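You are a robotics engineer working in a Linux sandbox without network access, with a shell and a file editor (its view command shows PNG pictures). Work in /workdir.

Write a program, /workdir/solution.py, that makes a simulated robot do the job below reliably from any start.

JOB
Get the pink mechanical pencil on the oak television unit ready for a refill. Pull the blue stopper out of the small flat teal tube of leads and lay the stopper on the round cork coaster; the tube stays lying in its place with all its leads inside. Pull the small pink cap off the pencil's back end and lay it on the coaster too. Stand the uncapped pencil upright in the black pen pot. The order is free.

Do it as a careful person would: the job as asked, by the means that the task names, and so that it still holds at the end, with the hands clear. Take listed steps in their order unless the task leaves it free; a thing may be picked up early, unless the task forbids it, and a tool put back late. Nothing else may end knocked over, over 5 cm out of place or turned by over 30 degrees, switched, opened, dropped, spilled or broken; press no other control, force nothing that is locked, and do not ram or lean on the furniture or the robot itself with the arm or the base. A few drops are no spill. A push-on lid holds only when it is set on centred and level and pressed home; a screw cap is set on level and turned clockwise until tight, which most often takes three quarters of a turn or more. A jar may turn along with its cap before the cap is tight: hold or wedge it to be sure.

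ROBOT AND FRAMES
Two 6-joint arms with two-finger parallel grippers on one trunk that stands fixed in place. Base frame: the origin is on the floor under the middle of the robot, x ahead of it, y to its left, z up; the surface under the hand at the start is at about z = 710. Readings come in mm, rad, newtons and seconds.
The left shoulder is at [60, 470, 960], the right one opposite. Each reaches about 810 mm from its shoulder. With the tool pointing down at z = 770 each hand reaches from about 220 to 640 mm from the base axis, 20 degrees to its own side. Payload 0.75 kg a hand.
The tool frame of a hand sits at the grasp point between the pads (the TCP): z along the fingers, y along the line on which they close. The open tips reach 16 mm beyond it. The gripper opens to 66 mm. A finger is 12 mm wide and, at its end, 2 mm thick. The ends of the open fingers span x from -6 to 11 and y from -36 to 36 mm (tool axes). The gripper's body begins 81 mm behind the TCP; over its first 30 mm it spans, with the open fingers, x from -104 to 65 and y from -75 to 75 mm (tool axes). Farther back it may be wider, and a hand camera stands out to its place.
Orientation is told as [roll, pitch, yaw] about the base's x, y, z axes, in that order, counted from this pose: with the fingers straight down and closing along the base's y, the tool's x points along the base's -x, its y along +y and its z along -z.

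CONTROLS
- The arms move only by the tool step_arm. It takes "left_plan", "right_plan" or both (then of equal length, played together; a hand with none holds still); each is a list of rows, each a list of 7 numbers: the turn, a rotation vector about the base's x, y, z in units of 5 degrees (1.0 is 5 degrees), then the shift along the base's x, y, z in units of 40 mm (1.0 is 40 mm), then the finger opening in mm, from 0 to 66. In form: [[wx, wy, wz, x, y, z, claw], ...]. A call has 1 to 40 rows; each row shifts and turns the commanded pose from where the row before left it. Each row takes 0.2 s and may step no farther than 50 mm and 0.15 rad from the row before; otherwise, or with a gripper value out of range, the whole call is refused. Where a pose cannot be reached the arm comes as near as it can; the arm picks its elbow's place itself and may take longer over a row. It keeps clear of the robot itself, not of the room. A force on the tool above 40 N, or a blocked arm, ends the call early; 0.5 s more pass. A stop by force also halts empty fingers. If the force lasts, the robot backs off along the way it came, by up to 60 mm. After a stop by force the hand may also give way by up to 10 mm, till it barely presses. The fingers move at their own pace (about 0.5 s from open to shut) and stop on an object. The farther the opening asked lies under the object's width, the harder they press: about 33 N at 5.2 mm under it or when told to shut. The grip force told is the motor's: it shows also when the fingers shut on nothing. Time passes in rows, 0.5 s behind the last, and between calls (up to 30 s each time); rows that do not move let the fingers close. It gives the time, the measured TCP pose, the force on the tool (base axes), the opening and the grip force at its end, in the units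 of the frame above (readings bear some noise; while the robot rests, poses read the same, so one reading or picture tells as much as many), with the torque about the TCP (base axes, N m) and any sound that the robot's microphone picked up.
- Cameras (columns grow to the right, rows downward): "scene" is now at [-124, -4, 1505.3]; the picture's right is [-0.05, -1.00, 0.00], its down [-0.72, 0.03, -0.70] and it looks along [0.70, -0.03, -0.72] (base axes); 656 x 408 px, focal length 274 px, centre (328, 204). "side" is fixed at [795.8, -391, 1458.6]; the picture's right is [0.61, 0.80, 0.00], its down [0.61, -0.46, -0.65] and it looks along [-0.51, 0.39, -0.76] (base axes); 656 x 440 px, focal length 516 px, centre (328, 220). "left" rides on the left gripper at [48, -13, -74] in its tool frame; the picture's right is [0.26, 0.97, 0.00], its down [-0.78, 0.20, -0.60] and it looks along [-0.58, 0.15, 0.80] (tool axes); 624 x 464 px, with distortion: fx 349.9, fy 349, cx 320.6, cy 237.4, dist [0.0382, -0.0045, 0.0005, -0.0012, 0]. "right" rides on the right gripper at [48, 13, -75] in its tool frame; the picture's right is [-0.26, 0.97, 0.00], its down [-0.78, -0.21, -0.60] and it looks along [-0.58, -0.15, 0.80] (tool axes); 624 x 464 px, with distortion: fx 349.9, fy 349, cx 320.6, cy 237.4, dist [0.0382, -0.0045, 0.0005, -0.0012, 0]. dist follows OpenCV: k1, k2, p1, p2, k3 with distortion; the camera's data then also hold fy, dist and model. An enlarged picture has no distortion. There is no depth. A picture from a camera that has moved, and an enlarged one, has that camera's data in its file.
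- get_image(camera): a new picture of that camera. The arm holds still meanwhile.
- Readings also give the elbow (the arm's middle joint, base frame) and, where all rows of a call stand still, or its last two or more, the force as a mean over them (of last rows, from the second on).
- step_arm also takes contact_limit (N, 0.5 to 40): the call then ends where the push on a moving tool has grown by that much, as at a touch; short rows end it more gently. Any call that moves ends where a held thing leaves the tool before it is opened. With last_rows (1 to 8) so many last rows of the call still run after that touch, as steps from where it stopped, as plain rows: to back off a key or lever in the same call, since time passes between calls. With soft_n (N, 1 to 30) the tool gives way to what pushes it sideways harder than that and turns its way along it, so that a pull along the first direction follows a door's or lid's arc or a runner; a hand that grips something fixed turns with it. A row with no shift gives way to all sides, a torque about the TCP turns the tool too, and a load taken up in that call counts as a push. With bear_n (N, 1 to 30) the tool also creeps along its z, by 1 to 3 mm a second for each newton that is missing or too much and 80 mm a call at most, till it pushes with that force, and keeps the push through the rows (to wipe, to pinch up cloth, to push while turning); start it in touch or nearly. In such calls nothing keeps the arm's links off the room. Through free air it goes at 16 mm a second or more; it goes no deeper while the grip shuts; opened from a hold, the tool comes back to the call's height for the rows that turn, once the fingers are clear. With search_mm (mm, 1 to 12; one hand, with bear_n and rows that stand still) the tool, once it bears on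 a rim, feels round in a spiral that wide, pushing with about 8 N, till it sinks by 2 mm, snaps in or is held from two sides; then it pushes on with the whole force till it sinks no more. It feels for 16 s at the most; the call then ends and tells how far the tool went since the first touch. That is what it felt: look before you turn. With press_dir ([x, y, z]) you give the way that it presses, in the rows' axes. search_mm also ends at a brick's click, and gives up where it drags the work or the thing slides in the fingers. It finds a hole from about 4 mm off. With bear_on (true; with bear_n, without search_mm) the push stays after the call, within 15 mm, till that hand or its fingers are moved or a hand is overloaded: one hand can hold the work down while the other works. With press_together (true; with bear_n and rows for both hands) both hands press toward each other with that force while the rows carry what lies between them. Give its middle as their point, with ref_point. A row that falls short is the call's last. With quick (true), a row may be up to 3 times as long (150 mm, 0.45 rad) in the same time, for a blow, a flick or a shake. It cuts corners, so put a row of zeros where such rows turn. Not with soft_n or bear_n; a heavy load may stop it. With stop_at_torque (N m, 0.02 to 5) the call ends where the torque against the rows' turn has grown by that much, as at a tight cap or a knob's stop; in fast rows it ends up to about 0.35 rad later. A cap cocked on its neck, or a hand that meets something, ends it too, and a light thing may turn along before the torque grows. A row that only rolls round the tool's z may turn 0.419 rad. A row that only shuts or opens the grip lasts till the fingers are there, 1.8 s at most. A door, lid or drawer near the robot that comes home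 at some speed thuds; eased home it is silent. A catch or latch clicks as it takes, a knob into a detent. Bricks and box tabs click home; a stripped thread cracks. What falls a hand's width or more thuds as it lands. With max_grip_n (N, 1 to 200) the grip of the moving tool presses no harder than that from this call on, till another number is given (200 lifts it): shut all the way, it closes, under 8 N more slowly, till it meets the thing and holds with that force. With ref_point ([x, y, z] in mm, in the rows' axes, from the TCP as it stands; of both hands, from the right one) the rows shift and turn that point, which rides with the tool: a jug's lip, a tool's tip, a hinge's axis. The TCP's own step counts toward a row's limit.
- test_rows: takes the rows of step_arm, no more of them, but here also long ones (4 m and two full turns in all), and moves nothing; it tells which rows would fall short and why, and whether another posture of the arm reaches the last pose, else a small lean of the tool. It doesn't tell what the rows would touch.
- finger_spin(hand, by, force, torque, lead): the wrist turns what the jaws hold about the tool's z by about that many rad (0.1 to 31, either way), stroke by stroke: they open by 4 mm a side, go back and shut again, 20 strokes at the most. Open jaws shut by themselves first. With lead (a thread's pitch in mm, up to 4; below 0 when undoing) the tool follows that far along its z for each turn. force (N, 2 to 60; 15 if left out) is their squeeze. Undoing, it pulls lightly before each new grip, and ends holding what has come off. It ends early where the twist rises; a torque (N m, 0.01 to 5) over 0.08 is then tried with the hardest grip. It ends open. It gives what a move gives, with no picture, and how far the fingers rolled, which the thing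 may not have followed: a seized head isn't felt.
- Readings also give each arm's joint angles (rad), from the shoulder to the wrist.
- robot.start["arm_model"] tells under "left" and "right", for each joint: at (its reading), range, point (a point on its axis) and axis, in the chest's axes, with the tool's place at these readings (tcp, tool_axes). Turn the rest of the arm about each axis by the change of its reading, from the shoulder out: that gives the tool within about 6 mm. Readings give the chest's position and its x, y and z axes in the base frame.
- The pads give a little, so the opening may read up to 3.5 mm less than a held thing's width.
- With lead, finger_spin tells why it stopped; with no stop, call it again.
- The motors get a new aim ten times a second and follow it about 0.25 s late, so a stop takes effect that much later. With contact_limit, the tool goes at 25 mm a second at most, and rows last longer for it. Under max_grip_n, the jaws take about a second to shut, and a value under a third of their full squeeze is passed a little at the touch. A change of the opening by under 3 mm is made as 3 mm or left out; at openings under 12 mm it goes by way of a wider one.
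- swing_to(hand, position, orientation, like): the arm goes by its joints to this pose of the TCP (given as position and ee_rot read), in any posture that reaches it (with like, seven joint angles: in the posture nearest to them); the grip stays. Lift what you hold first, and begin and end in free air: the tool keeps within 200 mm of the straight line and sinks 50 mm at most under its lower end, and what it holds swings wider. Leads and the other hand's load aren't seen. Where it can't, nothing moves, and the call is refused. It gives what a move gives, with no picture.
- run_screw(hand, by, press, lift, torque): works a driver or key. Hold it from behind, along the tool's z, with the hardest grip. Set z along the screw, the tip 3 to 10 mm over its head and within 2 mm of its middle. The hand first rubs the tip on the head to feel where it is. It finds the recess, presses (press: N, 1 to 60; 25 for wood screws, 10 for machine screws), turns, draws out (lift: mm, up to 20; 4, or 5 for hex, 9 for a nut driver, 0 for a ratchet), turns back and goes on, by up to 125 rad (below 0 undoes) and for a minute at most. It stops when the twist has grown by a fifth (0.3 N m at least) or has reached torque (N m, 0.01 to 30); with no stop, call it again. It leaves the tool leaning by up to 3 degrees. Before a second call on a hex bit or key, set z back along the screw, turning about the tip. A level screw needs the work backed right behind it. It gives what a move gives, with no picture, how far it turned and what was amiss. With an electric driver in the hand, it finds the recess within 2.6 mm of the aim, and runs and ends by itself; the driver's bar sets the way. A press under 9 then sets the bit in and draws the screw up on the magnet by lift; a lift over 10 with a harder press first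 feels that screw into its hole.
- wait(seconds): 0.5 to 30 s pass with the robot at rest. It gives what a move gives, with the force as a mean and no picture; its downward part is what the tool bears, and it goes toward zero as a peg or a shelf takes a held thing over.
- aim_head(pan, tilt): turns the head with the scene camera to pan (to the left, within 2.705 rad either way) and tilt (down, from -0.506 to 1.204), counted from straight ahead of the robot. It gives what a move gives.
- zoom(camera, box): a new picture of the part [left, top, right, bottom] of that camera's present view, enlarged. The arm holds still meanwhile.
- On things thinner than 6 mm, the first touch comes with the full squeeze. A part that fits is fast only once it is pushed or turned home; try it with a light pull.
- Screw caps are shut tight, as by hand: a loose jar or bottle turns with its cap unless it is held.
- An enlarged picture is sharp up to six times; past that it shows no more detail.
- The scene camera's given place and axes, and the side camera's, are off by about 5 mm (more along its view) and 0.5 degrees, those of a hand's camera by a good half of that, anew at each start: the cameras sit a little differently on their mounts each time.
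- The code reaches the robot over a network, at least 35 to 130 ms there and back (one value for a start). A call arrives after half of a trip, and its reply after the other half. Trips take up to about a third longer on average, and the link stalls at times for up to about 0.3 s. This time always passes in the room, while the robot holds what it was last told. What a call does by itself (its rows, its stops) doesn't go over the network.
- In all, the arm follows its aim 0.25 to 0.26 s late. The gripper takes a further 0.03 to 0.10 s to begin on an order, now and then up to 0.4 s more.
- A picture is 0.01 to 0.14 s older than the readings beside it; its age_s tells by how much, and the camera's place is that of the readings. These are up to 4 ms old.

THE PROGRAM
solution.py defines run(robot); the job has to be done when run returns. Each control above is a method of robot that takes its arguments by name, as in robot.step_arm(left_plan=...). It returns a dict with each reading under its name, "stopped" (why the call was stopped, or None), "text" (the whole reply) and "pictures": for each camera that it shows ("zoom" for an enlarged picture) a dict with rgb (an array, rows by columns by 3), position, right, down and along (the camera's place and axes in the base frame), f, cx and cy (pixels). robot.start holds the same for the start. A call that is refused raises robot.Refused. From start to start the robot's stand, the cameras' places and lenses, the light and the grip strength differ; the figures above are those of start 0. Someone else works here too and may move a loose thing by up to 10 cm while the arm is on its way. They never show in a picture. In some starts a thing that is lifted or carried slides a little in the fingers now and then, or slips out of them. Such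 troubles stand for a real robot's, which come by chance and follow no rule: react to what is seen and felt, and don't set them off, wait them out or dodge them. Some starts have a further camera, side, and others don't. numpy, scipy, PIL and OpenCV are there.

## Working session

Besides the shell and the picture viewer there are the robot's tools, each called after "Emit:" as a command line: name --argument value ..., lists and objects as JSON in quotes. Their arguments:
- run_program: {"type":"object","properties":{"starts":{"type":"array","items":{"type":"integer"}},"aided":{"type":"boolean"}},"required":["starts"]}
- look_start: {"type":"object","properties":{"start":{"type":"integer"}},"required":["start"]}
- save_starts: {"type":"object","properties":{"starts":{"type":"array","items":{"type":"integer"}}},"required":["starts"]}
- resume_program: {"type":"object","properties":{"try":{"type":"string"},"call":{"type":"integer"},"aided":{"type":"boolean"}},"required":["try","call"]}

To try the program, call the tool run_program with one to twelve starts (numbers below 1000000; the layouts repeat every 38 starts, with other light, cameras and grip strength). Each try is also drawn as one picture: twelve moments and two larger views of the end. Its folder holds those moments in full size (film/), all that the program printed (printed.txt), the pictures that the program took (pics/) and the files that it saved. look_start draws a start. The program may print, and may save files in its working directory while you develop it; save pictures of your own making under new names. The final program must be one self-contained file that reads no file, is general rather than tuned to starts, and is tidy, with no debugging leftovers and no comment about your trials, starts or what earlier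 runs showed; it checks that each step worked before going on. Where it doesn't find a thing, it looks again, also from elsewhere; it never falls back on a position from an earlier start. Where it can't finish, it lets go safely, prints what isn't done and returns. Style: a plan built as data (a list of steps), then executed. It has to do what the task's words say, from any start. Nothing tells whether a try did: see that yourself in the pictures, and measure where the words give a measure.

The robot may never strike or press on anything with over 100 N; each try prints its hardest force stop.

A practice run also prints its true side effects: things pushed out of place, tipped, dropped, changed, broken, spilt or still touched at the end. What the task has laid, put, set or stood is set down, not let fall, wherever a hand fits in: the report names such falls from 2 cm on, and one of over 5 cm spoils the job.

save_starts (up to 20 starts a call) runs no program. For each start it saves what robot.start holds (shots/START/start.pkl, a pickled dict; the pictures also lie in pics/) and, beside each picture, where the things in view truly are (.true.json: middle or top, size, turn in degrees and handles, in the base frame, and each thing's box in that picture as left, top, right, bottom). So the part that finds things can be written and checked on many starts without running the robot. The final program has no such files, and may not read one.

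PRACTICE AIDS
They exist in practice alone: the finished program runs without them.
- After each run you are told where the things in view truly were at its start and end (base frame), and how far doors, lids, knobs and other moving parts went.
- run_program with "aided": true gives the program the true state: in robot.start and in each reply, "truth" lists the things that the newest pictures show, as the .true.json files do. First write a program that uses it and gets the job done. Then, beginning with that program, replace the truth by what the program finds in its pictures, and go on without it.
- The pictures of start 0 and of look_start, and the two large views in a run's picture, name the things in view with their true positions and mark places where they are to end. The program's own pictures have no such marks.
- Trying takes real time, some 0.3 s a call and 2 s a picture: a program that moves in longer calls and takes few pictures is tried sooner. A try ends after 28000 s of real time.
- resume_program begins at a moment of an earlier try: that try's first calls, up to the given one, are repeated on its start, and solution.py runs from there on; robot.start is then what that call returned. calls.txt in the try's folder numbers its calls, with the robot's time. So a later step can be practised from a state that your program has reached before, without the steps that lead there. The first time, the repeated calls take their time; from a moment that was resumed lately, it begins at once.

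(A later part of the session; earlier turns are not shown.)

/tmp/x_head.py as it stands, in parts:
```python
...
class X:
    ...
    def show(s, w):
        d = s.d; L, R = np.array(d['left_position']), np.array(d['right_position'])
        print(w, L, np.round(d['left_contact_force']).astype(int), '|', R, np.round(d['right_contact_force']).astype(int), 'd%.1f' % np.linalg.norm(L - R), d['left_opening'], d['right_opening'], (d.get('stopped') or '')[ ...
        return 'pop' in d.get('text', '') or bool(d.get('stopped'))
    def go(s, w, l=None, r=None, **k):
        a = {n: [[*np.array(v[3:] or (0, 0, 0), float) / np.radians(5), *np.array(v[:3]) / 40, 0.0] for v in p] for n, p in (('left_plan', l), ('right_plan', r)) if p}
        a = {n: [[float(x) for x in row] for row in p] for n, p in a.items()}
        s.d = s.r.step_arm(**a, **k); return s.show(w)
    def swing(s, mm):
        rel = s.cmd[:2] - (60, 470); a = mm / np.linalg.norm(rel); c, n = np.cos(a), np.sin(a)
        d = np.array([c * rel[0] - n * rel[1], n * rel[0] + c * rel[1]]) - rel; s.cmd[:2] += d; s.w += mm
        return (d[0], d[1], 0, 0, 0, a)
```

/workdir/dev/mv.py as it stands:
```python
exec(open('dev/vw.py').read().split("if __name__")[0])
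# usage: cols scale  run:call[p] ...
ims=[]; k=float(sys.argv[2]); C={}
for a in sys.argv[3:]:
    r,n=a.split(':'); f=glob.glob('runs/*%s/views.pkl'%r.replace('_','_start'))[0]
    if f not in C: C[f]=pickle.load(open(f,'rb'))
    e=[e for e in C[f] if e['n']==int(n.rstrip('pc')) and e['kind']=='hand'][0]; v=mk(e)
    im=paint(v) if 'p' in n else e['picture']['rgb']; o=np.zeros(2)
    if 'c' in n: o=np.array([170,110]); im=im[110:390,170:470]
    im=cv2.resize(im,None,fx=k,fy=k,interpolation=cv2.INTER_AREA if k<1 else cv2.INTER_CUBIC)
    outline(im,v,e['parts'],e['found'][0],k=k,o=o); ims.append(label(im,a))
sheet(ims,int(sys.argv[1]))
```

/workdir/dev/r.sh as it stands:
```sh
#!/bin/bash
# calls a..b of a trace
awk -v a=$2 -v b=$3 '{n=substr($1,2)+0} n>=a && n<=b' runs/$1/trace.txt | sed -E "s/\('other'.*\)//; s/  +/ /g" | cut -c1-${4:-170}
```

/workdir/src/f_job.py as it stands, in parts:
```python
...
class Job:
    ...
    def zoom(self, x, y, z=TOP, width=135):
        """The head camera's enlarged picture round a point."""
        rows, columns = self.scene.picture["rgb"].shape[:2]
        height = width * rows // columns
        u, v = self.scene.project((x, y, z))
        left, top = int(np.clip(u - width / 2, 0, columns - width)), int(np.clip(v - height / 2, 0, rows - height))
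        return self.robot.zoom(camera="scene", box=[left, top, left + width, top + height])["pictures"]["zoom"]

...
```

```bash
cd /workdir; cat /tmp/x_head.py - > solution.py <<'E'
import cv2
def run(robot):
    ims = []
    for cam in ('right', 'left', 'scene', 'side'):
        try: p = robot.get_image(camera=cam)['pictures'][cam]
        except robot.Refused as e: print(cam, e); continue
        P = np.array([392., 100, 714]) - p['position']; z = P @ p['along']
        u, v = p['cx'] + p['f'] * (P @ p['right']) / z, p['cy'] + p['f'] * (P @ p['down']) / z
        h = 40
        if cam == 'right': u, v, h = 330, 290, 90
        if cam == 'left': continue
        ims.append(cv2.resize(robot.zoom(camera=cam, box=[int(u - h * 1.4), int(v - h), int(u + h * 1.4), int(v + h)])['pictures']['zoom']['rgb'], (630, 450)))
    im = np.hstack(ims); cv2.imwrite('z.png', (255 * (im[..., ::-1] / 255.) ** 0.6).astype(np.uint8))
E
```

```text
(no output)
```

Emit:
resume_program --try "013_start42" --call 99

```text
start 42: the program ran to its end; ended at 159 s after 7 calls; force stops 0; side effects: lead tube is still touched; lead tube/cap is still touched; picture: runs/015_start42/film.png
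truly, at the start (base frame, mm): lead tube middle [415.0, 120.0, 713.0], turned -90.0 degrees; pink pencil button middle [469.0, -129.0, 715.0], slid to -0.0 (shut 0.0, open 3.0); mechanical pencil middle [470.0, -61.0, 716.0], turned 0.0 degrees; pen pot middle [590.0, -150.0, 759.0], turned -90.0 degrees; lead tube cap middle [380.0, 120.0, 713.0], turned -90.0 degrees; fine pencil lead middle [416.0, 118.0, 712.0], turned -90.0 degrees; coaster middle [560.0, 50.0, 713.0], turned -90.0 degrees; pencil cap middle [469.0, -133.0, 715.0], turned 0.0 degrees
truly, at the end (base frame, mm): lead tube middle [417.0, 117.0, 713.0], turned -50.0 degrees; pink pencil button middle [469.0, -129.0, 715.0], slid to -0.0 (shut 0.0, open 3.0); mechanical pencil middle [470.0, -61.0, 716.0], turned 0.0 degrees; pen pot middle [590.0, -150.0, 759.0], turned -90.0 degrees; lead tube cap middle [391.0, 95.0, 713.0], turned -50.0 degrees; fine pencil lead middle [417.0, 120.0, 712.0], turned -50.0 degrees; fine pencil lead middle [420.0, 116.0, 712.0], turned -50.0 degrees; fine pencil lead middle [418.0, 118.0, 712.0], turned -50.0 degrees; fine pencil lead middle [418.0, 115.0, 712.0], turned -50.0 degrees; fine pencil lead middle [415.0, 117.0, 712.0], turned -50.0 degrees; fine pencil lead middle [416.0, 115.0, 712.0], turned -50.0 degrees; coaster middle [560.0, 50.0, 713.0], turned -90.0 degrees; paper sheet middle [730.0, -54.0, 710.0], its own corners [[621.0, 91.0, 710.0], [629.0, -206.0, 710.0], [838.0, -200.0, 710.0], [831.0, 97.0, 710.0]], 100% lying open
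truly, parts that move: pink pencil button slides from 0 (shut) to 3 (open) mm: -0 at the start, -0 to -0 on the way, -0 at the end
```

View /workdir/runs/015_start42/z.png

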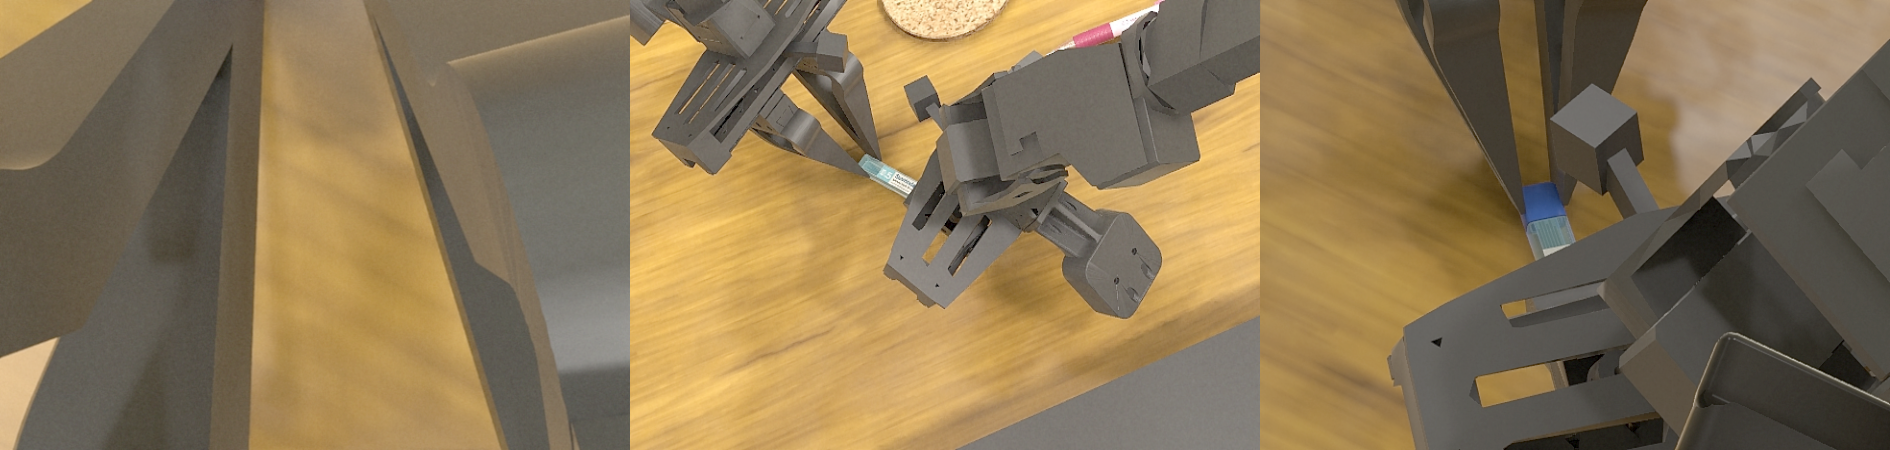

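```bash
cd /workdir; sed -i 's/h = 40$/h = 12; v -= 2 if cam == "side" else 0; u -= 4/; s/330, 290, 90/335, 170, 55/; s/if cam == .left.: continue/if cam in ("left", "scene"): continue/' solution.py; grep -n "h = 12" solution.py; python3 dev/mv.py 2 1.6 013_42:98c 013_49:$(grep -m1 PULL runs/013_start49/trace.txt | cut -d' ' -f1 | tr -d '#' | awk '{print $1-1}')c
```

```text
25:        h = 12; v -= 2 if cam == "side" else 0; u -= 4
```

Emit:
resume_program --try "013_start42" --call 99

```text
start 42: the program ran to its end; ended at 159 s after 6 calls; force stops 0; side effects: lead tube is still touched; lead tube/cap is still touched; picture: runs/016_start42/film.png
truly, at the start (base frame, mm): lead tube middle [415.0, 120.0, 713.0], turned -90.0 degrees; pink pencil button middle [469.0, -129.0, 715.0], slid to -0.0 (shut 0.0, open 3.0); mechanical pencil middle [470.0, -61.0, 716.0], turned 0.0 degrees; pen pot middle [590.0, -150.0, 759.0], turned -90.0 degrees; lead tube cap middle [380.0, 120.0, 713.0], turned -90.0 degrees; fine pencil lead middle [416.0, 118.0, 712.0], turned -90.0 degrees; coaster middle [560.0, 50.0, 713.0], turned -90.0 degrees; pencil cap middle [469.0, -133.0, 715.0], turned 0.0 degrees
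truly, at the end (base frame, mm): lead tube middle [417.0, 117.0, 713.0], turned -50.0 degrees; pink pencil button middle [469.0, -129.0, 715.0], slid to -0.0 (shut 0.0, open 3.0); mechanical pencil middle [470.0, -61.0, 716.0], turned 0.0 degrees; pen pot middle [590.0, -150.0, 759.0], turned -90.0 degrees; lead tube cap middle [391.0, 95.0, 713.0], turned -50.0 degrees; fine pencil lead middle [417.0, 120.0, 712.0], turned -50.0 degrees; fine pencil lead middle [420.0, 116.0, 712.0], turned -50.0 degrees; fine pencil lead middle [418.0, 118.0, 712.0], turned -50.0 degrees; fine pencil lead middle [418.0, 115.0, 712.0], turned -50.0 degrees; fine pencil lead middle [415.0, 117.0, 712.0], turned -50.0 degrees; fine pencil lead middle [416.0, 115.0, 712.0], turned -50.0 degrees; coaster middle [560.0, 50.0, 713.0], turned -90.0 degrees; paper sheet middle [730.0, -54.0, 710.0], its own corners [[621.0, 91.0, 710.0], [629.0, -206.0, 710.0], [838.0, -200.0, 710.0], [831.0, 97.0, 710.0]], 100% lying open
truly, parts that move: pink pencil button slides from 0 (shut) to 3 (open) mm: -0 at the start, -0 to -0 on the way, -0 at the end
```

View /workdir/runs/016_start42/z.png

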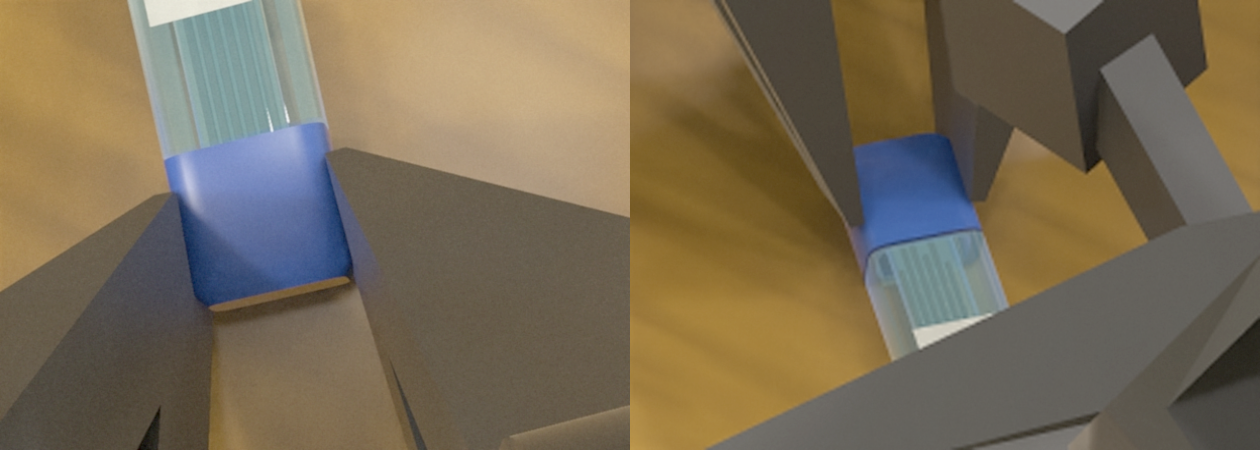

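View /workdir/dev/s.png

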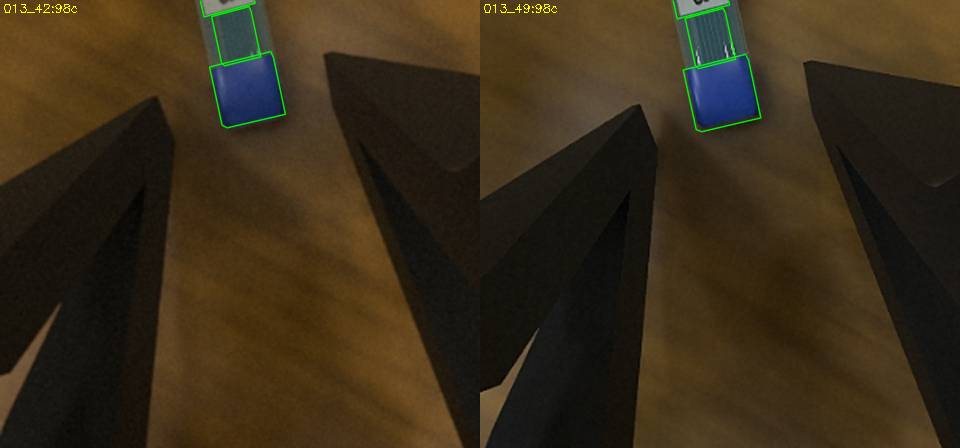

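```bash
cd /workdir; cat > dev/pulls.py <<'E'
import glob,re,sys,numpy as np
num=lambda s:[float(x) for x in re.findall(r'-?\d+\.?\d*',s)]
for f in sorted(glob.glob('runs/%s/trace.txt'%sys.argv[1])):
    L=open(f).read().split('\n'); out=[]
    for i,l in enumerate(L):
        if ' PULL '+(sys.argv[2] if len(sys.argv)>2 else 'lead') in l:
            loc=num([x for x in L[:i] if ' locate ' in x][-1])[2:6]; c=[x for x in L[:i] if 'claw r' in x][-1]; t=num(c[c.rindex('('):]); o=num(c[c.index('->'):])[0]
            cl=[x for x in L[:i] if 'claw l' in x][-1]; tl=num(cl[cl.rindex('('):])
            a=np.radians(loc[3]); al=(t[0]-loc[0])*np.cos(a)+(t[1]-loc[1])*np.sin(a)
            lean=[x for x in L[:i] if 'TAKE right' in x][-1].split(' [')[0].split()[-1]
            e=[x for x in L[i:] if 'heard: pop' in x or 'TROUBLE' in x][0]; n=4*(int(e.split()[0][1:])-int(l.split()[0][1:]))
            out.append('%s x%.1f z%.1f(l %.1f) o%.1f %s%d'%(lean,al,t[2]-710,tl[2]-710,o,'pop' if 'pop' in e else 'slip' if 'left the' in e else 'NO',n))
    print(f[5:-10],' | '.join(out))
E
python3 dev/pulls.py '01[13]_*'; python3 dev/pulls.py '013_*' pencil; n=$(grep -m1 PULL runs/013_start44/trace.txt | cut -d' ' -f1 | tr -d '#'); dev/r.sh 013_start44 $((n-6)) $((n+1)) 150
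```

```text
011_start40 l34 x38.4 z4.5(l 4.4) o11.0 pop32
011_start41 l34 x36.7 z6.6(l 3.6) o11.3 pop40
011_start42 l34 x37.8 z5.8(l 5.5) o11.1 NO84 | l34 x37.7 z6.0(l 5.5) o10.9 NO88 | l34 x37.8 z5.8(l 5.4) o10.9 NO88 | l34 x38.5 z5.7(l 5.2) o10.9 NO88
011_start43 l-50 x37.2 z7.0(l 3.1) o11.2 NO80 | l-43 x38.5 z4.9(l 4.0) o11.2 NO84 | l-43 x40.0 z4.7(l 4.1) o11.2 pop36
011_start44 l34 x38.0 z4.1(l 1.3) o10.9 pop36
011_start45 l34 x39.2 z4.1(l 3.7) o11.0 pop44
013_start40 l34 x40.3 z4.8(l 3.9) o11.0 pop36
013_start42 l34 x39.8 z5.7(l 4.9) o10.9 NO80 | l34 x40.1 z5.9(l 5.3) o10.9 NO80 | l34 x39.2 z6.5(l 5.5) o10.9 NO80 | l34 x39.8 z5.7(l 5.3) o10.9 NO80 | l34 x39.5 z6.1(l 5.5) o10.9 NO80
013_start43 l34 x40.2 z4.3(l 2.8) o10.8 pop36
013_start44 l34 x41.7 z4.5(l 2.7) o10.3 slip4 | l34 x41.0 z2.8(l 1.6) o10.9 pop36
013_start48 l34 x40.5 z6.2(l 4.6) o10.9 pop40
013_start49 l34 x40.0 z3.2(l 0.9) o10.9 pop36
013_start40 l21 x69.4 z3.4(l 4.4) o6.5 pop28
013_start42 l21 x69.4 z4.6(l 5.8) o6.5 pop20
013_start43 l34 x69.4 z4.1(l 4.4) o6.5 pop28
013_start44 l21 x70.5 z1.8(l 4.7) o6.6 pop20
013_start48 l28 x69.6 z4.8(l 5.3) o6.6 pop16
013_start49 l12 x71.2 z2.3(l 2.2) o6.6 pop28
#92 r n2 F (403.3,66.9,739.2,45.8°) miss [-0.6 -0.4 0.9] [ 0.1 0. -0. ]° sag [ 6 11 -2 -4 42 8] w17 F [-1 -1 0] o 66.0 t144
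#93 align cc 0.75
#93 learn r [-0.3 -0.6 0.2] [ 0. 0.1 -0. ]° sd [0.5 0.7 0.4]
#93 locate 0.81 (432.4,96.5,710.0,-134.1°) moved (0.2,0.1,0.0,-0.0°)
#94 claw r [30.] -> 30.0 0.1 (403.7,66.1,739.8,45.9°)
#95 r n2 F (404.4,66.6,721.1,46.0°) miss [ 0.6 -0.4 -0.2] [-0.1 -0.2 -0. ]° sag [ 7 11 -2 -16 41 17] w17 F [ 2 5 -1] o 30.0 t146
#96 r n1 F (402.8,66.6,713.9,45.7°) miss [-1. -0.5 0.6] [ 0. 0.2 -0. ]° sag [ 7 7 4 -9 41 14] w17 F [ -6 -12 2] o 30.0 t148
#97 locate 0.62 (432.6,96.2,710.0,-134.1°) moved (0.1,0.4,0.0,-0.0°)
#98 claw r [18. 14. 10. 0. 0.] -> 10.3 31.3 (403.6,66.3,714.5,45.9°)
#98 PULL lead tube 0.02 0.98
#99 STOPPED stopped in row 1 (right hand): the held thing left the tool; the commanded pose is now the measured one
#99 TEXT stopped in row 1 (right hand): the held thing left the tool; the commanded pose is now the measured one
#99 TROUBLE stopped in row 1 (right hand): the held thing left the tool; the commanded pose is now the measured one
```

```bash
cd /workdir; p(){ grep -m1 PULL runs/$1/trace.txt | cut -d' ' -f1 | tr -d '#' | awk '{print $1-1}'; }; python3 dev/mv.py 4 1.1 011_41:$(p 011_start41)c 011_44:$(p 011_start44)c 011_40:$(p 011_start40)c 013_44:97c
```

```text
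(no output)
```

View /workdir/dev/s.png

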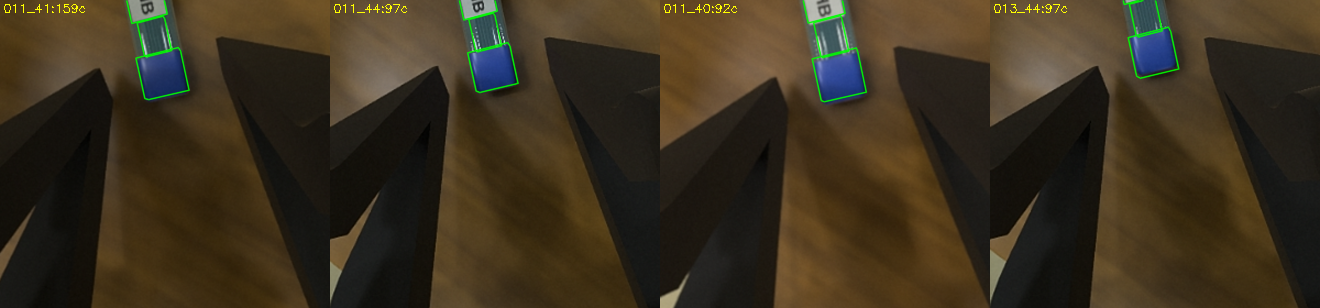

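```bash
cd /workdir; cat /tmp/x_head.py - > solution.py <<'E'
import cv2
def run(robot):
    x = X(robot); ims = []
    def claw(c, n=3): x.d = robot.step_arm(right_plan=[[0, 0, 0, 0, 0, 0, c]] * n)
    def pic(): ims.append(robot.zoom(camera='right', box=[258, 115, 412, 225])['pictures']['zoom']['rgb'])
    claw(18); p0 = np.array(x.d['right_position'])
    for i in range(12):
        x.d = robot.step_arm(right_plan=[[0, 0, 0, -.77 / 40, -.64 / 40, 0, 18]] * 2)
        m = (np.array(x.d['right_position']) - p0)
        if m[:2] @ (-.77, -.64) > 1.5: break
    claw(10); claw(0); print(np.array(x.d['right_position']) - p0); x.show('shut'); pic()
    for i in range(30):
        if x.go('w%d' % (x.w + 8), l=[x.swing(8)]) or x.w > 75: break
    pic(); im = np.hstack(ims); cv2.imwrite('z.png', cv2.resize((255 * (im[..., ::-1] / 255.) ** 0.6).astype(np.uint8), None, fx=.6, fy=.6))
E
```

```text
(no output)
```

Emit:
resume_program --try "013_start42" --call 99

```text
start 42: the program ran to its end; ended at 175 s after 18 calls; force stops 0; side effects: lead tube is still touched; lead tube/cap is still touched; picture: runs/017_start42/film.png
truly, at the start (base frame, mm): lead tube middle [415.0, 120.0, 713.0], turned -90.0 degrees; pink pencil button middle [469.0, -129.0, 715.0], slid to -0.0 (shut 0.0, open 3.0); mechanical pencil middle [470.0, -61.0, 716.0], turned 0.0 degrees; pen pot middle [590.0, -150.0, 759.0], turned -90.0 degrees; lead tube cap middle [380.0, 120.0, 713.0], turned -90.0 degrees; fine pencil lead middle [416.0, 118.0, 712.0], turned -90.0 degrees; coaster middle [560.0, 50.0, 713.0], turned -90.0 degrees; pencil cap middle [469.0, -133.0, 715.0], turned 0.0 degrees
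truly, at the end (base frame, mm): lead tube middle [420.0, 116.0, 714.0], turned -47.0 degrees; pink pencil button middle [469.0, -129.0, 715.0], slid to -0.0 (shut 0.0, open 3.0); mechanical pencil middle [470.0, -61.0, 716.0], turned 0.0 degrees; pen pot middle [590.0, -150.0, 759.0], turned -90.0 degrees; lead tube cap middle [395.0, 93.0, 715.0], turned -48.0 degrees; fine pencil lead middle [420.0, 119.0, 713.0], turned -47.0 degrees; fine pencil lead middle [423.0, 116.0, 713.0], turned -48.0 degrees; fine pencil lead middle [421.0, 117.0, 713.0], turned -47.0 degrees; fine pencil lead middle [421.0, 115.0, 713.0], turned -47.0 degrees; fine pencil lead middle [418.0, 116.0, 713.0], turned -47.0 degrees; fine pencil lead middle [419.0, 114.0, 713.0], turned -47.0 degrees; coaster middle [560.0, 50.0, 713.0], turned -90.0 degrees; paper sheet middle [730.0, -54.0, 710.0], its own corners [[621.0, 91.0, 710.0], [629.0, -206.0, 710.0], [838.0, -200.0, 710.0], [831.0, 97.0, 710.0]], 100% lying open
truly, parts that move: pink pencil button slides from 0 (shut) to 3 (open) mm: -0 at the start, -0 to -0 on the way, -0 at the end
[-2.8 -2.9 -0.5]
shut [447.5 139.5 728.3] [-2  0  6] | [380.6  83.  724.7] [11 21  0] d87.6 11.1 10.9  
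w8 [447.5 139.4 728.3] [-3 -4  6] | [380.6  82.9 724.7] [10 20 -1] d87.6 11.1 10.9  
w16 [447.9 139.5 728.4] [-12  -2   6] | [381.   82.6 724.7] [10 17  0] d87.9 11.1 10.9  
w24 [448.4 139.6 728.5] [ -6 -10   6] | [381.7  82.1 725.1] [ 8 11  0] d88.1 11.1 10.9  
w32 [449.1 140.5 728.5] [ -8 -14   4] | [382.7  82.2 725.4] [ 9 11  0] d88.4 11.1 10.9  
w40 [449.8 140.7 728.2] [ -4 -20   4] | [383.7  81.9 725.7] [10 12  0] d88.5 11.1 10.9  
w48 [450.1 141.1 728.3] [ -5 -22   5] | [384.1  82.  726. ] [10 12  0] d88.6 11.1 10.9  
w56 [450.  141.4 728.3] [-16 -20   5] | [384.4  81.9 726.2] [10 13  0] d88.6 11.1 10.9  
w64 [450.1 141.6 728.3] [-12 -26   5] | [384.6  81.9 726.4] [10 12  0] d88.6 11.1 10.9  
w72 [450.2 141.8 728.3] [-26 -22   6] | [384.6  82.  726.5] [10 12  0] d88.8 11.1 10.9  
w80 [450.5 142.  728.4] [-1  0  0] | [385.   82.3 726.8] [ 0 -2  0] d88.6 11.1 10.9 stopped in row 1 (left hand): the arm was blocked (hand on something o
```

View /workdir/runs/017_start42/z.png

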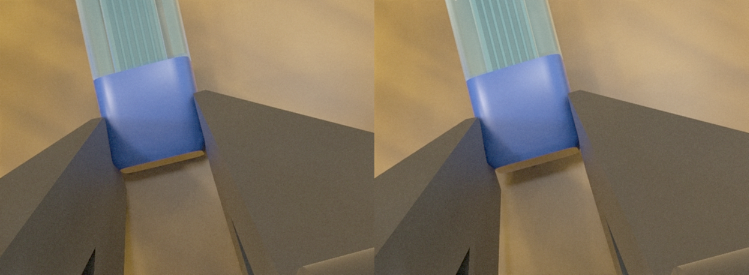

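```bash
cd /workdir; cat /tmp/x_head.py - > solution.py <<'E'
def run(robot):
    x = X(robot)
    x.go('w64', l=[x.swing(8) for i in range(8)])
    for extra in (16, 24, 32, 40, 48):
        rows = [x.swing(extra), x.swing(0.0), x.swing(-extra)]
        if x.go('tug %d' % extra, l=rows):
            print(x.d['text'][:400] if x.d.get('stopped') else '')
            if 'pop' in x.d['text']: break
            x.cmd = np.array(x.d['left_position'], float); x.w = 0
            x.go('w64', l=[x.swing(8) for i in range(8)])
E
```

```text
(no output)
```

Emit:
resume_program --try "013_start42" --call 99

```text
start 42: the program ran to its end; ended at 174 s after 9 calls; force stops 2, the hardest at 40 N; side effects: lead tube was pushed out of place; lead tube is still touched; picture: runs/018_start42/film.png
truly, at the start (base frame, mm): lead tube middle [415.0, 120.0, 713.0], turned -90.0 degrees; pink pencil button middle [469.0, -129.0, 715.0], slid to -0.0 (shut 0.0, open 3.0); mechanical pencil middle [470.0, -61.0, 716.0], turned 0.0 degrees; pen pot middle [590.0, -150.0, 759.0], turned -90.0 degrees; lead tube cap middle [380.0, 120.0, 713.0], turned -90.0 degrees; fine pencil lead middle [416.0, 118.0, 712.0], turned -90.0 degrees; coaster middle [560.0, 50.0, 713.0], turned -90.0 degrees; pencil cap middle [469.0, -133.0, 715.0], turned 0.0 degrees
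truly, at the end (base frame, mm): lead tube middle [470.0, 173.0, 721.0], turned -36.0 degrees; pink pencil button middle [469.0, -129.0, 715.0], slid to -0.0 (shut 0.0, open 3.0); mechanical pencil middle [470.0, -61.0, 716.0], turned 0.0 degrees; pen pot middle [590.0, -150.0, 759.0], turned -90.0 degrees; fine pencil lead middle [469.0, 176.0, 720.0], turned -36.0 degrees; fine pencil lead middle [473.0, 173.0, 720.0], turned -36.0 degrees; fine pencil lead middle [470.0, 174.0, 720.0], turned -36.0 degrees; fine pencil lead middle [471.0, 172.0, 721.0], turned -36.0 degrees; fine pencil lead middle [468.0, 172.0, 721.0], turned -36.0 degrees; fine pencil lead middle [468.0, 170.0, 721.0], turned -36.0 degrees; lead tube cap middle [450.0, 146.0, 724.0], turned -36.0 degrees; coaster middle [560.0, 50.0, 713.0], turned -90.0 degrees; paper sheet middle [730.0, -54.0, 710.0], its own corners [[621.0, 91.0, 710.0], [629.0, -206.0, 710.0], [838.0, -200.0, 710.0], [831.0, 97.0, 710.0]], 100% lying open
truly, parts that move: pink pencil button slides from 0 (shut) to 3 (open) mm: -0 at the start, -0 to -0 on the way, -0 at the end
w64 [452.7 144.8 728.9] [-14 -23   5] | [388.9  86.3 727.4] [ 7  5 -2] d86.6 11.1 10.9  
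tug 16 [452.8 145.2 728.7] [-13 -23   4] | [389.1  86.5 727.7] [ 8  6 -3] d86.6 11.1 10.9  
tug 24 [453.1 145.5 728.5] [-2  0  0] | [389.4  86.7 727.9] [ 0 -3  1] d86.7 11.1 10.9 stopped in row 3 (left hand): the arm was blocked; the commanded pose  
clock: 163.1
left_position: [453.1, 145.5, 728.5]
left_ee_rot: [-0.07, 0.415, 0.684]
left_contact_force: [-1.8, 0.1, -0.5]
left_torque: [0.16, -0.09, -0.02]
left_opening: 11.1
left_grasp_force: 33.2
left_joint angles: [0.532, 0.937, 0.0, 1.271, 0.478, 1.066, 0.967]
left_elbow: [299.1, 328.9, 1088.9]
right_position: [389.4, 86.7, 727.9]
right_ee_rot: [-0.014, 0.616, -2.477]
right_contact_force: [-0
w64 [456.8 149.4 730.8] [ -8 -27   1] | [394.1  88.1 731.8] [ 6  6 -4] d87.7 11.1 11.1  
tug 32 [457.3 149.2 731.1] [-2  0  0] | [395.1  87.9 732. ] [-2 -5  0] d87.3 11.1 11.1 stopped in row 3 (left hand): the force on the tool passed its limit a 
clock: 166.5
left_position: [457.3, 149.2, 731.1]
left_ee_rot: [-0.077, 0.45, 0.722]
left_contact_force: [-2.5, 0.0, 0.4]
left_torque: [0.07, -0.11, 0.05]
left_opening: 11.1
left_grasp_force: 32.7
left_joint angles: [0.508, 0.937, 0.0, 1.274, 0.518, 1.072, 0.962]
left_elbow: [302.1, 334.9, 1089.9]
right_position: [395.1, 87.9, 732.0]
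right_ee_rot: [-0.012, 0.63, -2.466]
right_contact_force: [-2.0,
w64 [460.5 153.5 733.3] [-23 -19   4] | [399.4  89.6 735.7] [ 6  6 -4] d88.4 11.1 11.1  
tug 40 [460.4 153.4 733.5] [-4  2  0] | [399.4  89.7 735.8] [-1 -3  0] d88.2 11.1 11.1 stopped in row 3 (left hand): the force on the tool passed its limit a 
clock: 169.9
left_position: [460.4, 153.4, 733.5]
left_ee_rot: [-0.075, 0.48, 0.759]
left_contact_force: [-4.0, 1.5, 0.3]
left_torque: [-0.07, 0.03, 0.03]
left_opening: 11.1
left_grasp_force: 32.4
left_joint angles: [0.487, 0.937, 0.0, 1.274, 0.55, 1.084, 0.963]
left_elbow: [305.1, 340.0, 1089.9]
right_position: [399.4, 89.7, 735.8]
right_ee_rot: [-0.012, 0.641, -2.457]
right_contact_force: [-0.7,
w64 [495.3 204.7 733.8] [-2  2  1] | [401.1  90.4 737.4] [-1  0 -1] d148.2 11.1 0.3 stopped in row 8 (right hand): the held thing left the tool; the comma 
tug 48 [496.2 206.2 733.9] [ 3 -1  0] | [401.   90.5 737.4] [-1 -2  0] d149.9 11.1 0.3
```

```bash
cd /workdir; cat /tmp/x_head.py - > solution.py <<'E'
def run(robot):
    x = X(robot)
    x.go('w56', l=[x.swing(8) for i in range(7)])
    ax = np.array([.77, .64, 0]); lat = np.array([-.64, .77, 0]); up = np.array([0, 0, 1.])
    tip = list(16 * np.array([.43, .36, -.83]))
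    for name, a in (('yaw', up), ('pitch', lat), ('roll', ax)):
        for deg in (10, -20, 10):
            n = abs(deg) // 5
            if x.go('%s %d' % (name, deg), r=[(0, 0, 0, *(a * np.radians(deg) / n))] * n + [(0, 0, 0)], ref_point=[float(v) for v in tip]): return
E
```

```text
(no output)
```

Emit:
resume_program --try "013_start42" --call 99

```text
start 42: the program ran to its end; ended at 163 s after 3 calls; force stops 0; side effects: lead tube was pushed out of place; lead tube is still touched; lead tube/cap is still touched; picture: runs/019_start42/film.png
truly, at the start (base frame, mm): lead tube middle [415.0, 120.0, 713.0], turned -90.0 degrees; pink pencil button middle [469.0, -129.0, 715.0], slid to -0.0 (shut 0.0, open 3.0); mechanical pencil middle [470.0, -61.0, 716.0], turned 0.0 degrees; pen pot middle [590.0, -150.0, 759.0], turned -90.0 degrees; lead tube cap middle [380.0, 120.0, 713.0], turned -90.0 degrees; fine pencil lead middle [416.0, 118.0, 712.0], turned -90.0 degrees; coaster middle [560.0, 50.0, 713.0], turned -90.0 degrees; pencil cap middle [469.0, -133.0, 715.0], turned 0.0 degrees
truly, at the end (base frame, mm): lead tube middle [447.0, 146.0, 713.0], turned -43.0 degrees; pink pencil button middle [469.0, -129.0, 715.0], slid to -0.0 (shut 0.0, open 3.0); mechanical pencil middle [470.0, -61.0, 716.0], turned 0.0 degrees; pen pot middle [590.0, -150.0, 759.0], turned -90.0 degrees; lead tube cap middle [393.0, 94.0, 716.0], turned -63.0 degrees; fine pencil lead middle [445.0, 141.0, 712.0], turned -43.0 degrees; fine pencil lead middle [443.0, 142.0, 712.0], turned -43.0 degrees; fine pencil lead middle [443.0, 141.0, 712.0], turned -43.0 degrees; fine pencil lead middle [443.0, 139.0, 712.0], turned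 -43.0 degrees; fine pencil lead middle [441.0, 139.0, 712.0], turned -43.0 degrees; fine pencil lead middle [441.0, 138.0, 712.0], turned -43.0 degrees; coaster middle [560.0, 50.0, 713.0], turned -90.0 degrees; paper sheet middle [730.0, -54.0, 710.0], its own corners [[621.0, 91.0, 710.0], [629.0, -206.0, 710.0], [838.0, -200.0, 710.0], [831.0, 97.0, 710.0]], 100% lying open
truly, parts that move: pink pencil button slides from 0 (shut) to 3 (open) mm: -0 at the start, -0 to -0 on the way, -0 at the end
w56 [452.4 144.8 728.6] [ -5 -24   4] | [388.7  86.2 727.2] [ 6  4 -2] d86.6 11.1 10.9  
yaw 10 [455.  148.3 728.3] [ -6 -21   5] | [392.8  86.5 726.3] [20 32 -9] d87.7 11.1 10.9  
yaw -20 [474.8 174.2 728.2] [ 3 -6  7] | [382.5  86.  727.5] [ -8 -22   8] d127.7 11.1 10.9  POP
```

```bash
cd /workdir; cat >> /tmp/x_head.py <<'E'
from scipy.spatial.transform import Rotation
def toolz(d, side): return (Rotation.from_euler('xyz', d[side + '_ee_rot']).as_matrix() * (-1, 1, -1))[:, 2]
E
cat /tmp/x_head.py - > solution.py <<'E'
def run(robot):
    x = X(robot); z = toolz(x.d, 'right')
    x.go('w16', l=[x.swing(8) for i in range(2)])
    for k in range(6):
        if x.go('w%d' % (x.w + 8), l=[x.swing(8)]): return
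        for deg in (5, 5, -10, -5, -5, 10):
            if x.go('  roll %d %.2f' % (deg, x.d['right_joint angles'][6]), r=[(0, 0, 0, *(z * np.radians(deg) / 2))] * 2): return
E
```

```text
(no output)
```

Emit:
resume_program --try "013_start42" --call 99

```text
start 42: the program ran to its end; ended at 184 s after 25 calls; force stops 0; side effects: lead tube was pushed out of place; lead tube is still touched; picture: runs/020_start42/film.png
truly, at the start (base frame, mm): lead tube middle [415.0, 120.0, 713.0], turned -90.0 degrees; pink pencil button middle [469.0, -129.0, 715.0], slid to -0.0 (shut 0.0, open 3.0); mechanical pencil middle [470.0, -61.0, 716.0], turned 0.0 degrees; pen pot middle [590.0, -150.0, 759.0], turned -90.0 degrees; lead tube cap middle [380.0, 120.0, 713.0], turned -90.0 degrees; fine pencil lead middle [416.0, 118.0, 712.0], turned -90.0 degrees; coaster middle [560.0, 50.0, 713.0], turned -90.0 degrees; pencil cap middle [469.0, -133.0, 715.0], turned 0.0 degrees
truly, at the end (base frame, mm): lead tube middle [442.0, 139.0, 716.0], turned -43.0 degrees; pink pencil button middle [469.0, -129.0, 715.0], slid to -0.0 (shut 0.0, open 3.0); mechanical pencil middle [470.0, -61.0, 716.0], turned 0.0 degrees; pen pot middle [590.0, -150.0, 759.0], turned -90.0 degrees; fine pencil lead middle [443.0, 137.0, 715.0], turned -43.0 degrees; fine pencil lead middle [440.0, 138.0, 715.0], turned -43.0 degrees; fine pencil lead middle [441.0, 137.0, 715.0], turned -43.0 degrees; fine pencil lead middle [441.0, 135.0, 715.0], turned -43.0 degrees; fine pencil lead middle [439.0, 135.0, 715.0], turned -43.0 degrees; fine pencil lead middle [439.0, 134.0, 715.0], turned -43.0 degrees; lead tube cap middle [418.0, 115.0, 718.0],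 turned -43.0 degrees; coaster middle [560.0, 50.0, 713.0], turned -90.0 degrees; paper sheet middle [730.0, -54.0, 710.0], its own corners [[621.0, 91.0, 710.0], [629.0, -206.0, 710.0], [838.0, -200.0, 710.0], [831.0, 97.0, 710.0]], 100% lying open
truly, parts that move: pink pencil button slides from 0 (shut) to 3 (open) mm: -0 at the start, -0 to -0 on the way, -0 at the end
5 141.2 728.4] [  2 -10   3] | [384.6  85.4 725.1] [2 2 2] d85.7 11.1 10.9  
w24 [450.6 142.  728.4] [ -2 -10   3] | [385.5  85.8 725.6] [3 2 0] d86.0 11.1 10.9  
  roll 5 -2.27 [450.9 142.5 728.4] [ -3 -10   4] | [385.7  86.2 725.9] [4 4 0] d86.2 11.1 11.1  
  roll 5 -2.21 [451.1 142.5 728.3] [ -3 -10   4] | [385.1  86.3 726. ] [ 3  1 -1] d86.7 11.1 11.1  
  roll -10 -2.12 [451.3 142.8 728.2] [-4 -9  5] | [385.5  85.8 725.9] [-1 -6  2] d87.1 11.1 10.9  
  roll -5 -2.27 [451.5 143.9 728.3] [-4 -9  5] | [386.8  85.4 726.1] [ 7 12 -1] d87.3 11.1 10.9  
  roll -5 -2.34 [451.6 144.  728.4] [-4 -9  5] | [387.9  84.5 725.7] [ 1 -4  1] d87.2 11.1 11.1  
  roll 10 -2.44 [451.7 144.2 728.4] [-4 -9  5] | [387.   85.2 726.2] [ 2 -4  1] d87.6 11.1 11.1  
w32 [451.8 144.3 728.4] [-13  -8   5] | [387.   85.3 726.3] [ 3 -2  0] d87.7 11.1 10.9  
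  roll 5 -2.30 [452.8 145.3 728.5] [-12  -7   6] | [386.9  86.9 727.4] [11 18 -4] d88.1 11.1 11.1  
  roll 5 -2.21 [452.9 145.3 728.6] [-12  -7   6] | [386.6  87.4 727.6] [ 3 -2  0] d88.0 11.1 11.2  
  roll -10 -2.12 [453.2 145.8 728.6] [-11  -7   6] | [387.1  86.4 727.4] [ 2 -2  0] d88.9 11.1 11.1  
  roll -5 -2.27 [453.4 146.2 728.3] [-11  -6   6] | [388.   85.5 727.1] [ 6  5 -2] d89.2 11.1 10.9  
  roll -5 -2.36 [453.7 146.5 728.3] [-12  -7   5] | [388.7  84.9 727. ] [ 7  9 -2] d89.6 11.1 11.1  
  roll 10 -2.44 [454.1 146.7 728.3] [-10  -7   6] | [388.   85.8 726.9] [ 7  6 -1] d89.9 11.1 11.1  
w40 [454.4 146.8 728.4] [ -4 -14   5] | [388.3  85.9 727.1] [ 7  6 -2] d89.9 11.1 10.9  
  roll 5 -2.29 [455.  147.5 728.4] [-10 -11   6] | [388.1  86.6 728. ] [ 6  5 -1] d90.5 11.1 10.9  
  roll 5 -2.20 [455.2 147.7 728.4] [-10 -11   6] | [387.6  87.  728. ] [ 8  8 -2] d90.9 11.1 11.1  
  roll -10 -2.12 [455.6 148.1 728.5] [ -9 -11   5] | [388.1  86.4 728. ] [ 6  3 -2] d91.5 11.1 10.9  
  roll -5 -2.26 [455.9 148.6 728.4] [ -8 -11   5] | [389.   85.8 727.8] [ 7  6 -2] d91.8 11.1 10.7  
  roll -5 -2.36 [456.  148.9 728.5] [ -9 -10   6] | [389.6  85.5 727.7] [ 8 11 -3] d91.8 11.1 10.7  
  roll 10 -2.44 [456.3 149.2 728.6] [ -9 -10   6] | [388.6  86.  727.6] [ 8 11 -3] d92.6 11.1 10.5  
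w48 [456.7 149.6 728.4] [ -6 -16   5] | [388.9  86.3 727.9] [10 12 -3] d92.8 11.1 10.4  
  roll 5 -2.28 [457.2 150.1 728.4] [ -8 -15   5] | [389.   86.8 728.3] [ 7  9 -2] d93.0 11.1 10.4  
  roll 5 -2.20 [470.5 167.4 728.4] [-2  1  1] | [382.6  87.3 726.2] [ -7 -14   3] d118.9 11.1 0.3 stopped in row 2 (right hand): the held thing left the tool; the comma
```

```bash
cd /workdir; cat >> /tmp/x_head.py <<'E'
def yaws(d): return np.degrees([d['left_ee_rot'][2], d['right_ee_rot'][2] + np.pi])
E
cat /tmp/x_head.py - > solution.py <<'E'
def run(robot):
    x = X(robot); tip = [float(v) for v in 16 * np.array([.43, .36, -.83])]
    print(yaws(x.d))
    for deg in (-4, -4, 12, 4):
        if x.go('yaw %d' % deg, r=[(0, 0, 0, 0, 0, np.radians(deg) / 2)] * 2 + [(0, 0, 0)], ref_point=tip): return
        print(yaws(x.d))
        for n in (3, 1, 1, 1, 1):
            if x.go('  w%d' % (x.w + 8 * n), l=[x.swing(8) for i in range(n)]): return
        print(yaws(x.d))
        x.go('  back', l=[x.swing(-8) for i in range(7)])
E
```

```text
(no output)
```

Emit:
resume_program --try "013_start42" --call 99

```text
start 42: the program ran to its end; ended at 171 s after 11 calls; force stops 0; side effects: lead tube was pushed out of place; lead tube is still touched; picture: runs/021_start42/film.png
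truly, at the start (base frame, mm): lead tube middle [415.0, 120.0, 713.0], turned -90.0 degrees; pink pencil button middle [469.0, -129.0, 715.0], slid to -0.0 (shut 0.0, open 3.0); mechanical pencil middle [470.0, -61.0, 716.0], turned 0.0 degrees; pen pot middle [590.0, -150.0, 759.0], turned -90.0 degrees; lead tube cap middle [380.0, 120.0, 713.0], turned -90.0 degrees; fine pencil lead middle [416.0, 118.0, 712.0], turned -90.0 degrees; coaster middle [560.0, 50.0, 713.0], turned -90.0 degrees; pencil cap middle [469.0, -133.0, 715.0], turned 0.0 degrees
truly, at the end (base frame, mm): lead tube middle [439.0, 138.0, 715.0], turned -46.0 degrees; pink pencil button middle [469.0, -129.0, 715.0], slid to -0.0 (shut 0.0, open 3.0); mechanical pencil middle [470.0, -61.0, 716.0], turned 0.0 degrees; pen pot middle [590.0, -150.0, 759.0], turned -90.0 degrees; fine pencil lead middle [441.0, 137.0, 714.0], turned -46.0 degrees; fine pencil lead middle [438.0, 139.0, 714.0], turned -46.0 degrees; fine pencil lead middle [438.0, 137.0, 714.0], turned -46.0 degrees; fine pencil lead middle [439.0, 135.0, 714.0], turned -46.0 degrees; fine pencil lead middle [436.0, 136.0, 714.0], turned -46.0 degrees; lead tube cap middle [414.0, 115.0, 717.0], turned -46.0 degrees; fine pencil lead middle [436.0, 134.0, 714.0], turned -46.0 degrees; coaster middle [560.0, 50.0, 713.0], turned -90.0 degrees; paper sheet middle [730.0, -54.0, 710.0], its own corners [[621.0, 91.0, 710.0], [629.0, -206.0, 710.0], [838.0, -200.0, 710.0], [831.0, 97.0, 710.0]], 100% lying open
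truly, parts that move: pink pencil button slides from 0 (shut) to 3 (open) mm: -0 at the start, -0 to -0 on the way, -0 at the end
[36.5 37.8]
yaw -4 [447.2 139.2 728.4] [-2  1  5] | [381.2  85.1 725.4] [ -8 -22   7] d85.4 11.1 10.9  
[36.3 34.9]
  w24 [450.3 140.6 728.9] [  1 -12   4] | [384.2  85.6 727.3] [ -3 -12   4] d86.0 11.1 10.9  
  w32 [450.8 142.  728.4] [  0 -16   5] | [385.4  85.9 728.2] [ 0 -7  3] d86.2 11.1 11.1  
  w40 [451.7 143.4 728.8] [-14 -12   5] | [386.8  86.6 729.1] [ 3 -5  2] d86.2 11.1 11.1  
  w48 [452.6 144.5 728.4] [ -3 -21   5] | [388.   86.9 729.8] [ 4 -2  1] d86.6 11.1 11.1  
  w56 [452.9 144.8 728.5] [ -8 -23   4] | [388.2  87.1 730.1] [ 4 -1  1] d86.7 11.1 11.1  
[38.9 34.9]
  back [450.9 143.7 728.3] [-4  6  9] | [385.9  87.6 729.4] [2 2 2] d85.9 11.1 11.1  
yaw -4 [449.1 141.1 728.3] [-3  4  8] | [382.3  87.5 729.4] [ -8 -21   8] d85.7 11.1 11.1  
[36.4 31.6]
  w24 [450.  142.8 728.6] [-9 -6  6] | [383.7  88.3 730.3] [ -4 -12   6] d85.8 11.1 11.1  
  w32 [451.1 143.1 728.8] [-12  -8   5] | [384.8  88.1 730.9] [ 1 -4  4] d86.2 11.1 11.1  
  w40 [467.9 164.6 728.4] [-2  2  1] | [382.7  88.2 730.2] [-1 -4  0] d114.5 11.1 0.3 stopped in row 1 (right hand): the held thing left the tool; the comma
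```

```bash
cd /workdir; cat /tmp/x_head.py - > solution.py <<'E'
def run(robot):
    x = X(robot); tip = [float(v) for v in 16 * np.array([.43, .36, -.83])]
    x.go('w40', l=[x.swing(8) for i in range(5)])
    for k in range(6):
        r = x.go('yaw', r=[(0, 0, 0, 0, 0, np.radians(-4) / 2)] * 2 + [(0, 0, 0)], ref_point=tip)
        print(yaws(x.d), x.d['left_torque'], x.d['right_torque'])
        if r: return
E
```

```text
(no output)
```

Emit:
resume_program --try "013_start42" --call 99

```text
start 42: the program ran to its end; ended at 163 s after 3 calls; force stops 0; side effects: lead tube was pushed out of place; lead tube is still touched; picture: runs/022_start42/film.png
truly, at the start (base frame, mm): lead tube middle [415.0, 120.0, 713.0], turned -90.0 degrees; pink pencil button middle [469.0, -129.0, 715.0], slid to -0.0 (shut 0.0, open 3.0); mechanical pencil middle [470.0, -61.0, 716.0], turned 0.0 degrees; pen pot middle [590.0, -150.0, 759.0], turned -90.0 degrees; lead tube cap middle [380.0, 120.0, 713.0], turned -90.0 degrees; fine pencil lead middle [416.0, 118.0, 712.0], turned -90.0 degrees; coaster middle [560.0, 50.0, 713.0], turned -90.0 degrees; pencil cap middle [469.0, -133.0, 715.0], turned 0.0 degrees
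truly, at the end (base frame, mm): lead tube middle [437.0, 136.0, 716.0], turned -46.0 degrees; pink pencil button middle [469.0, -129.0, 715.0], slid to -0.0 (shut 0.0, open 3.0); mechanical pencil middle [470.0, -61.0, 716.0], turned 0.0 degrees; pen pot middle [590.0, -150.0, 759.0], turned -90.0 degrees; fine pencil lead middle [439.0, 134.0, 715.0], turned -45.0 degrees; fine pencil lead middle [436.0, 136.0, 715.0], turned -46.0 degrees; fine pencil lead middle [436.0, 134.0, 715.0], turned -46.0 degrees; fine pencil lead middle [437.0, 132.0, 715.0], turned -46.0 degrees; lead tube cap middle [412.0, 112.0, 718.0], turned -46.0 degrees; fine pencil lead middle [434.0, 133.0, 715.0], turned -46.0 degrees; fine pencil lead middle [435.0, 131.0, 715.0], turned -46.0 degrees; coaster middle [560.0, 50.0, 713.0], turned -90.0 degrees; paper sheet middle [730.0, -54.0, 710.0], its own corners [[621.0, 91.0, 710.0], [629.0, -206.0, 710.0], [838.0, -200.0, 710.0], [831.0, 97.0, 710.0]], 100% lying open
truly, parts that move: pink pencil button slides from 0 (shut) to 3 (open) mm: -0 at the start, -0 to -0 on the way, -0 at the end
w40 [452.5 143.7 729.2] [ -7 -16   3] | [388.5  85.8 726.9] [6 3 0] d86.3 11.1 10.9  
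yaw [453.9 145.  729.1] [ -6 -14   5] | [389.1  87.5 732.8] [ 1 -9  2] d86.7 11.1 11.1  
[39.  34.6] [-0.08, 0.08, -0.07] [0.35, -0.01, 0.4]
yaw [466.3 162.2 728.3] [-1  1  2] | [380.9  85.1 727.2] [ -6 -15   3] d115.1 11.1 0.3 stopped in row 3 (right hand): the held thing left the tool; the comma 
[40.5 30.2] [-0.1, -0.2, 0.14] [0.27, -0.1, 0.16]
```

```bash
cd /workdir; cat /tmp/x_head.py - > solution.py <<'E'
def run(robot):
    robot.step_arm(left_plan=[[0, 0, 0, 0, 0, 0, 30]] * 3 + [[0, 0, 0, 0, 0, .3, 30]] * 5)
E
```

```text
(no output)
```

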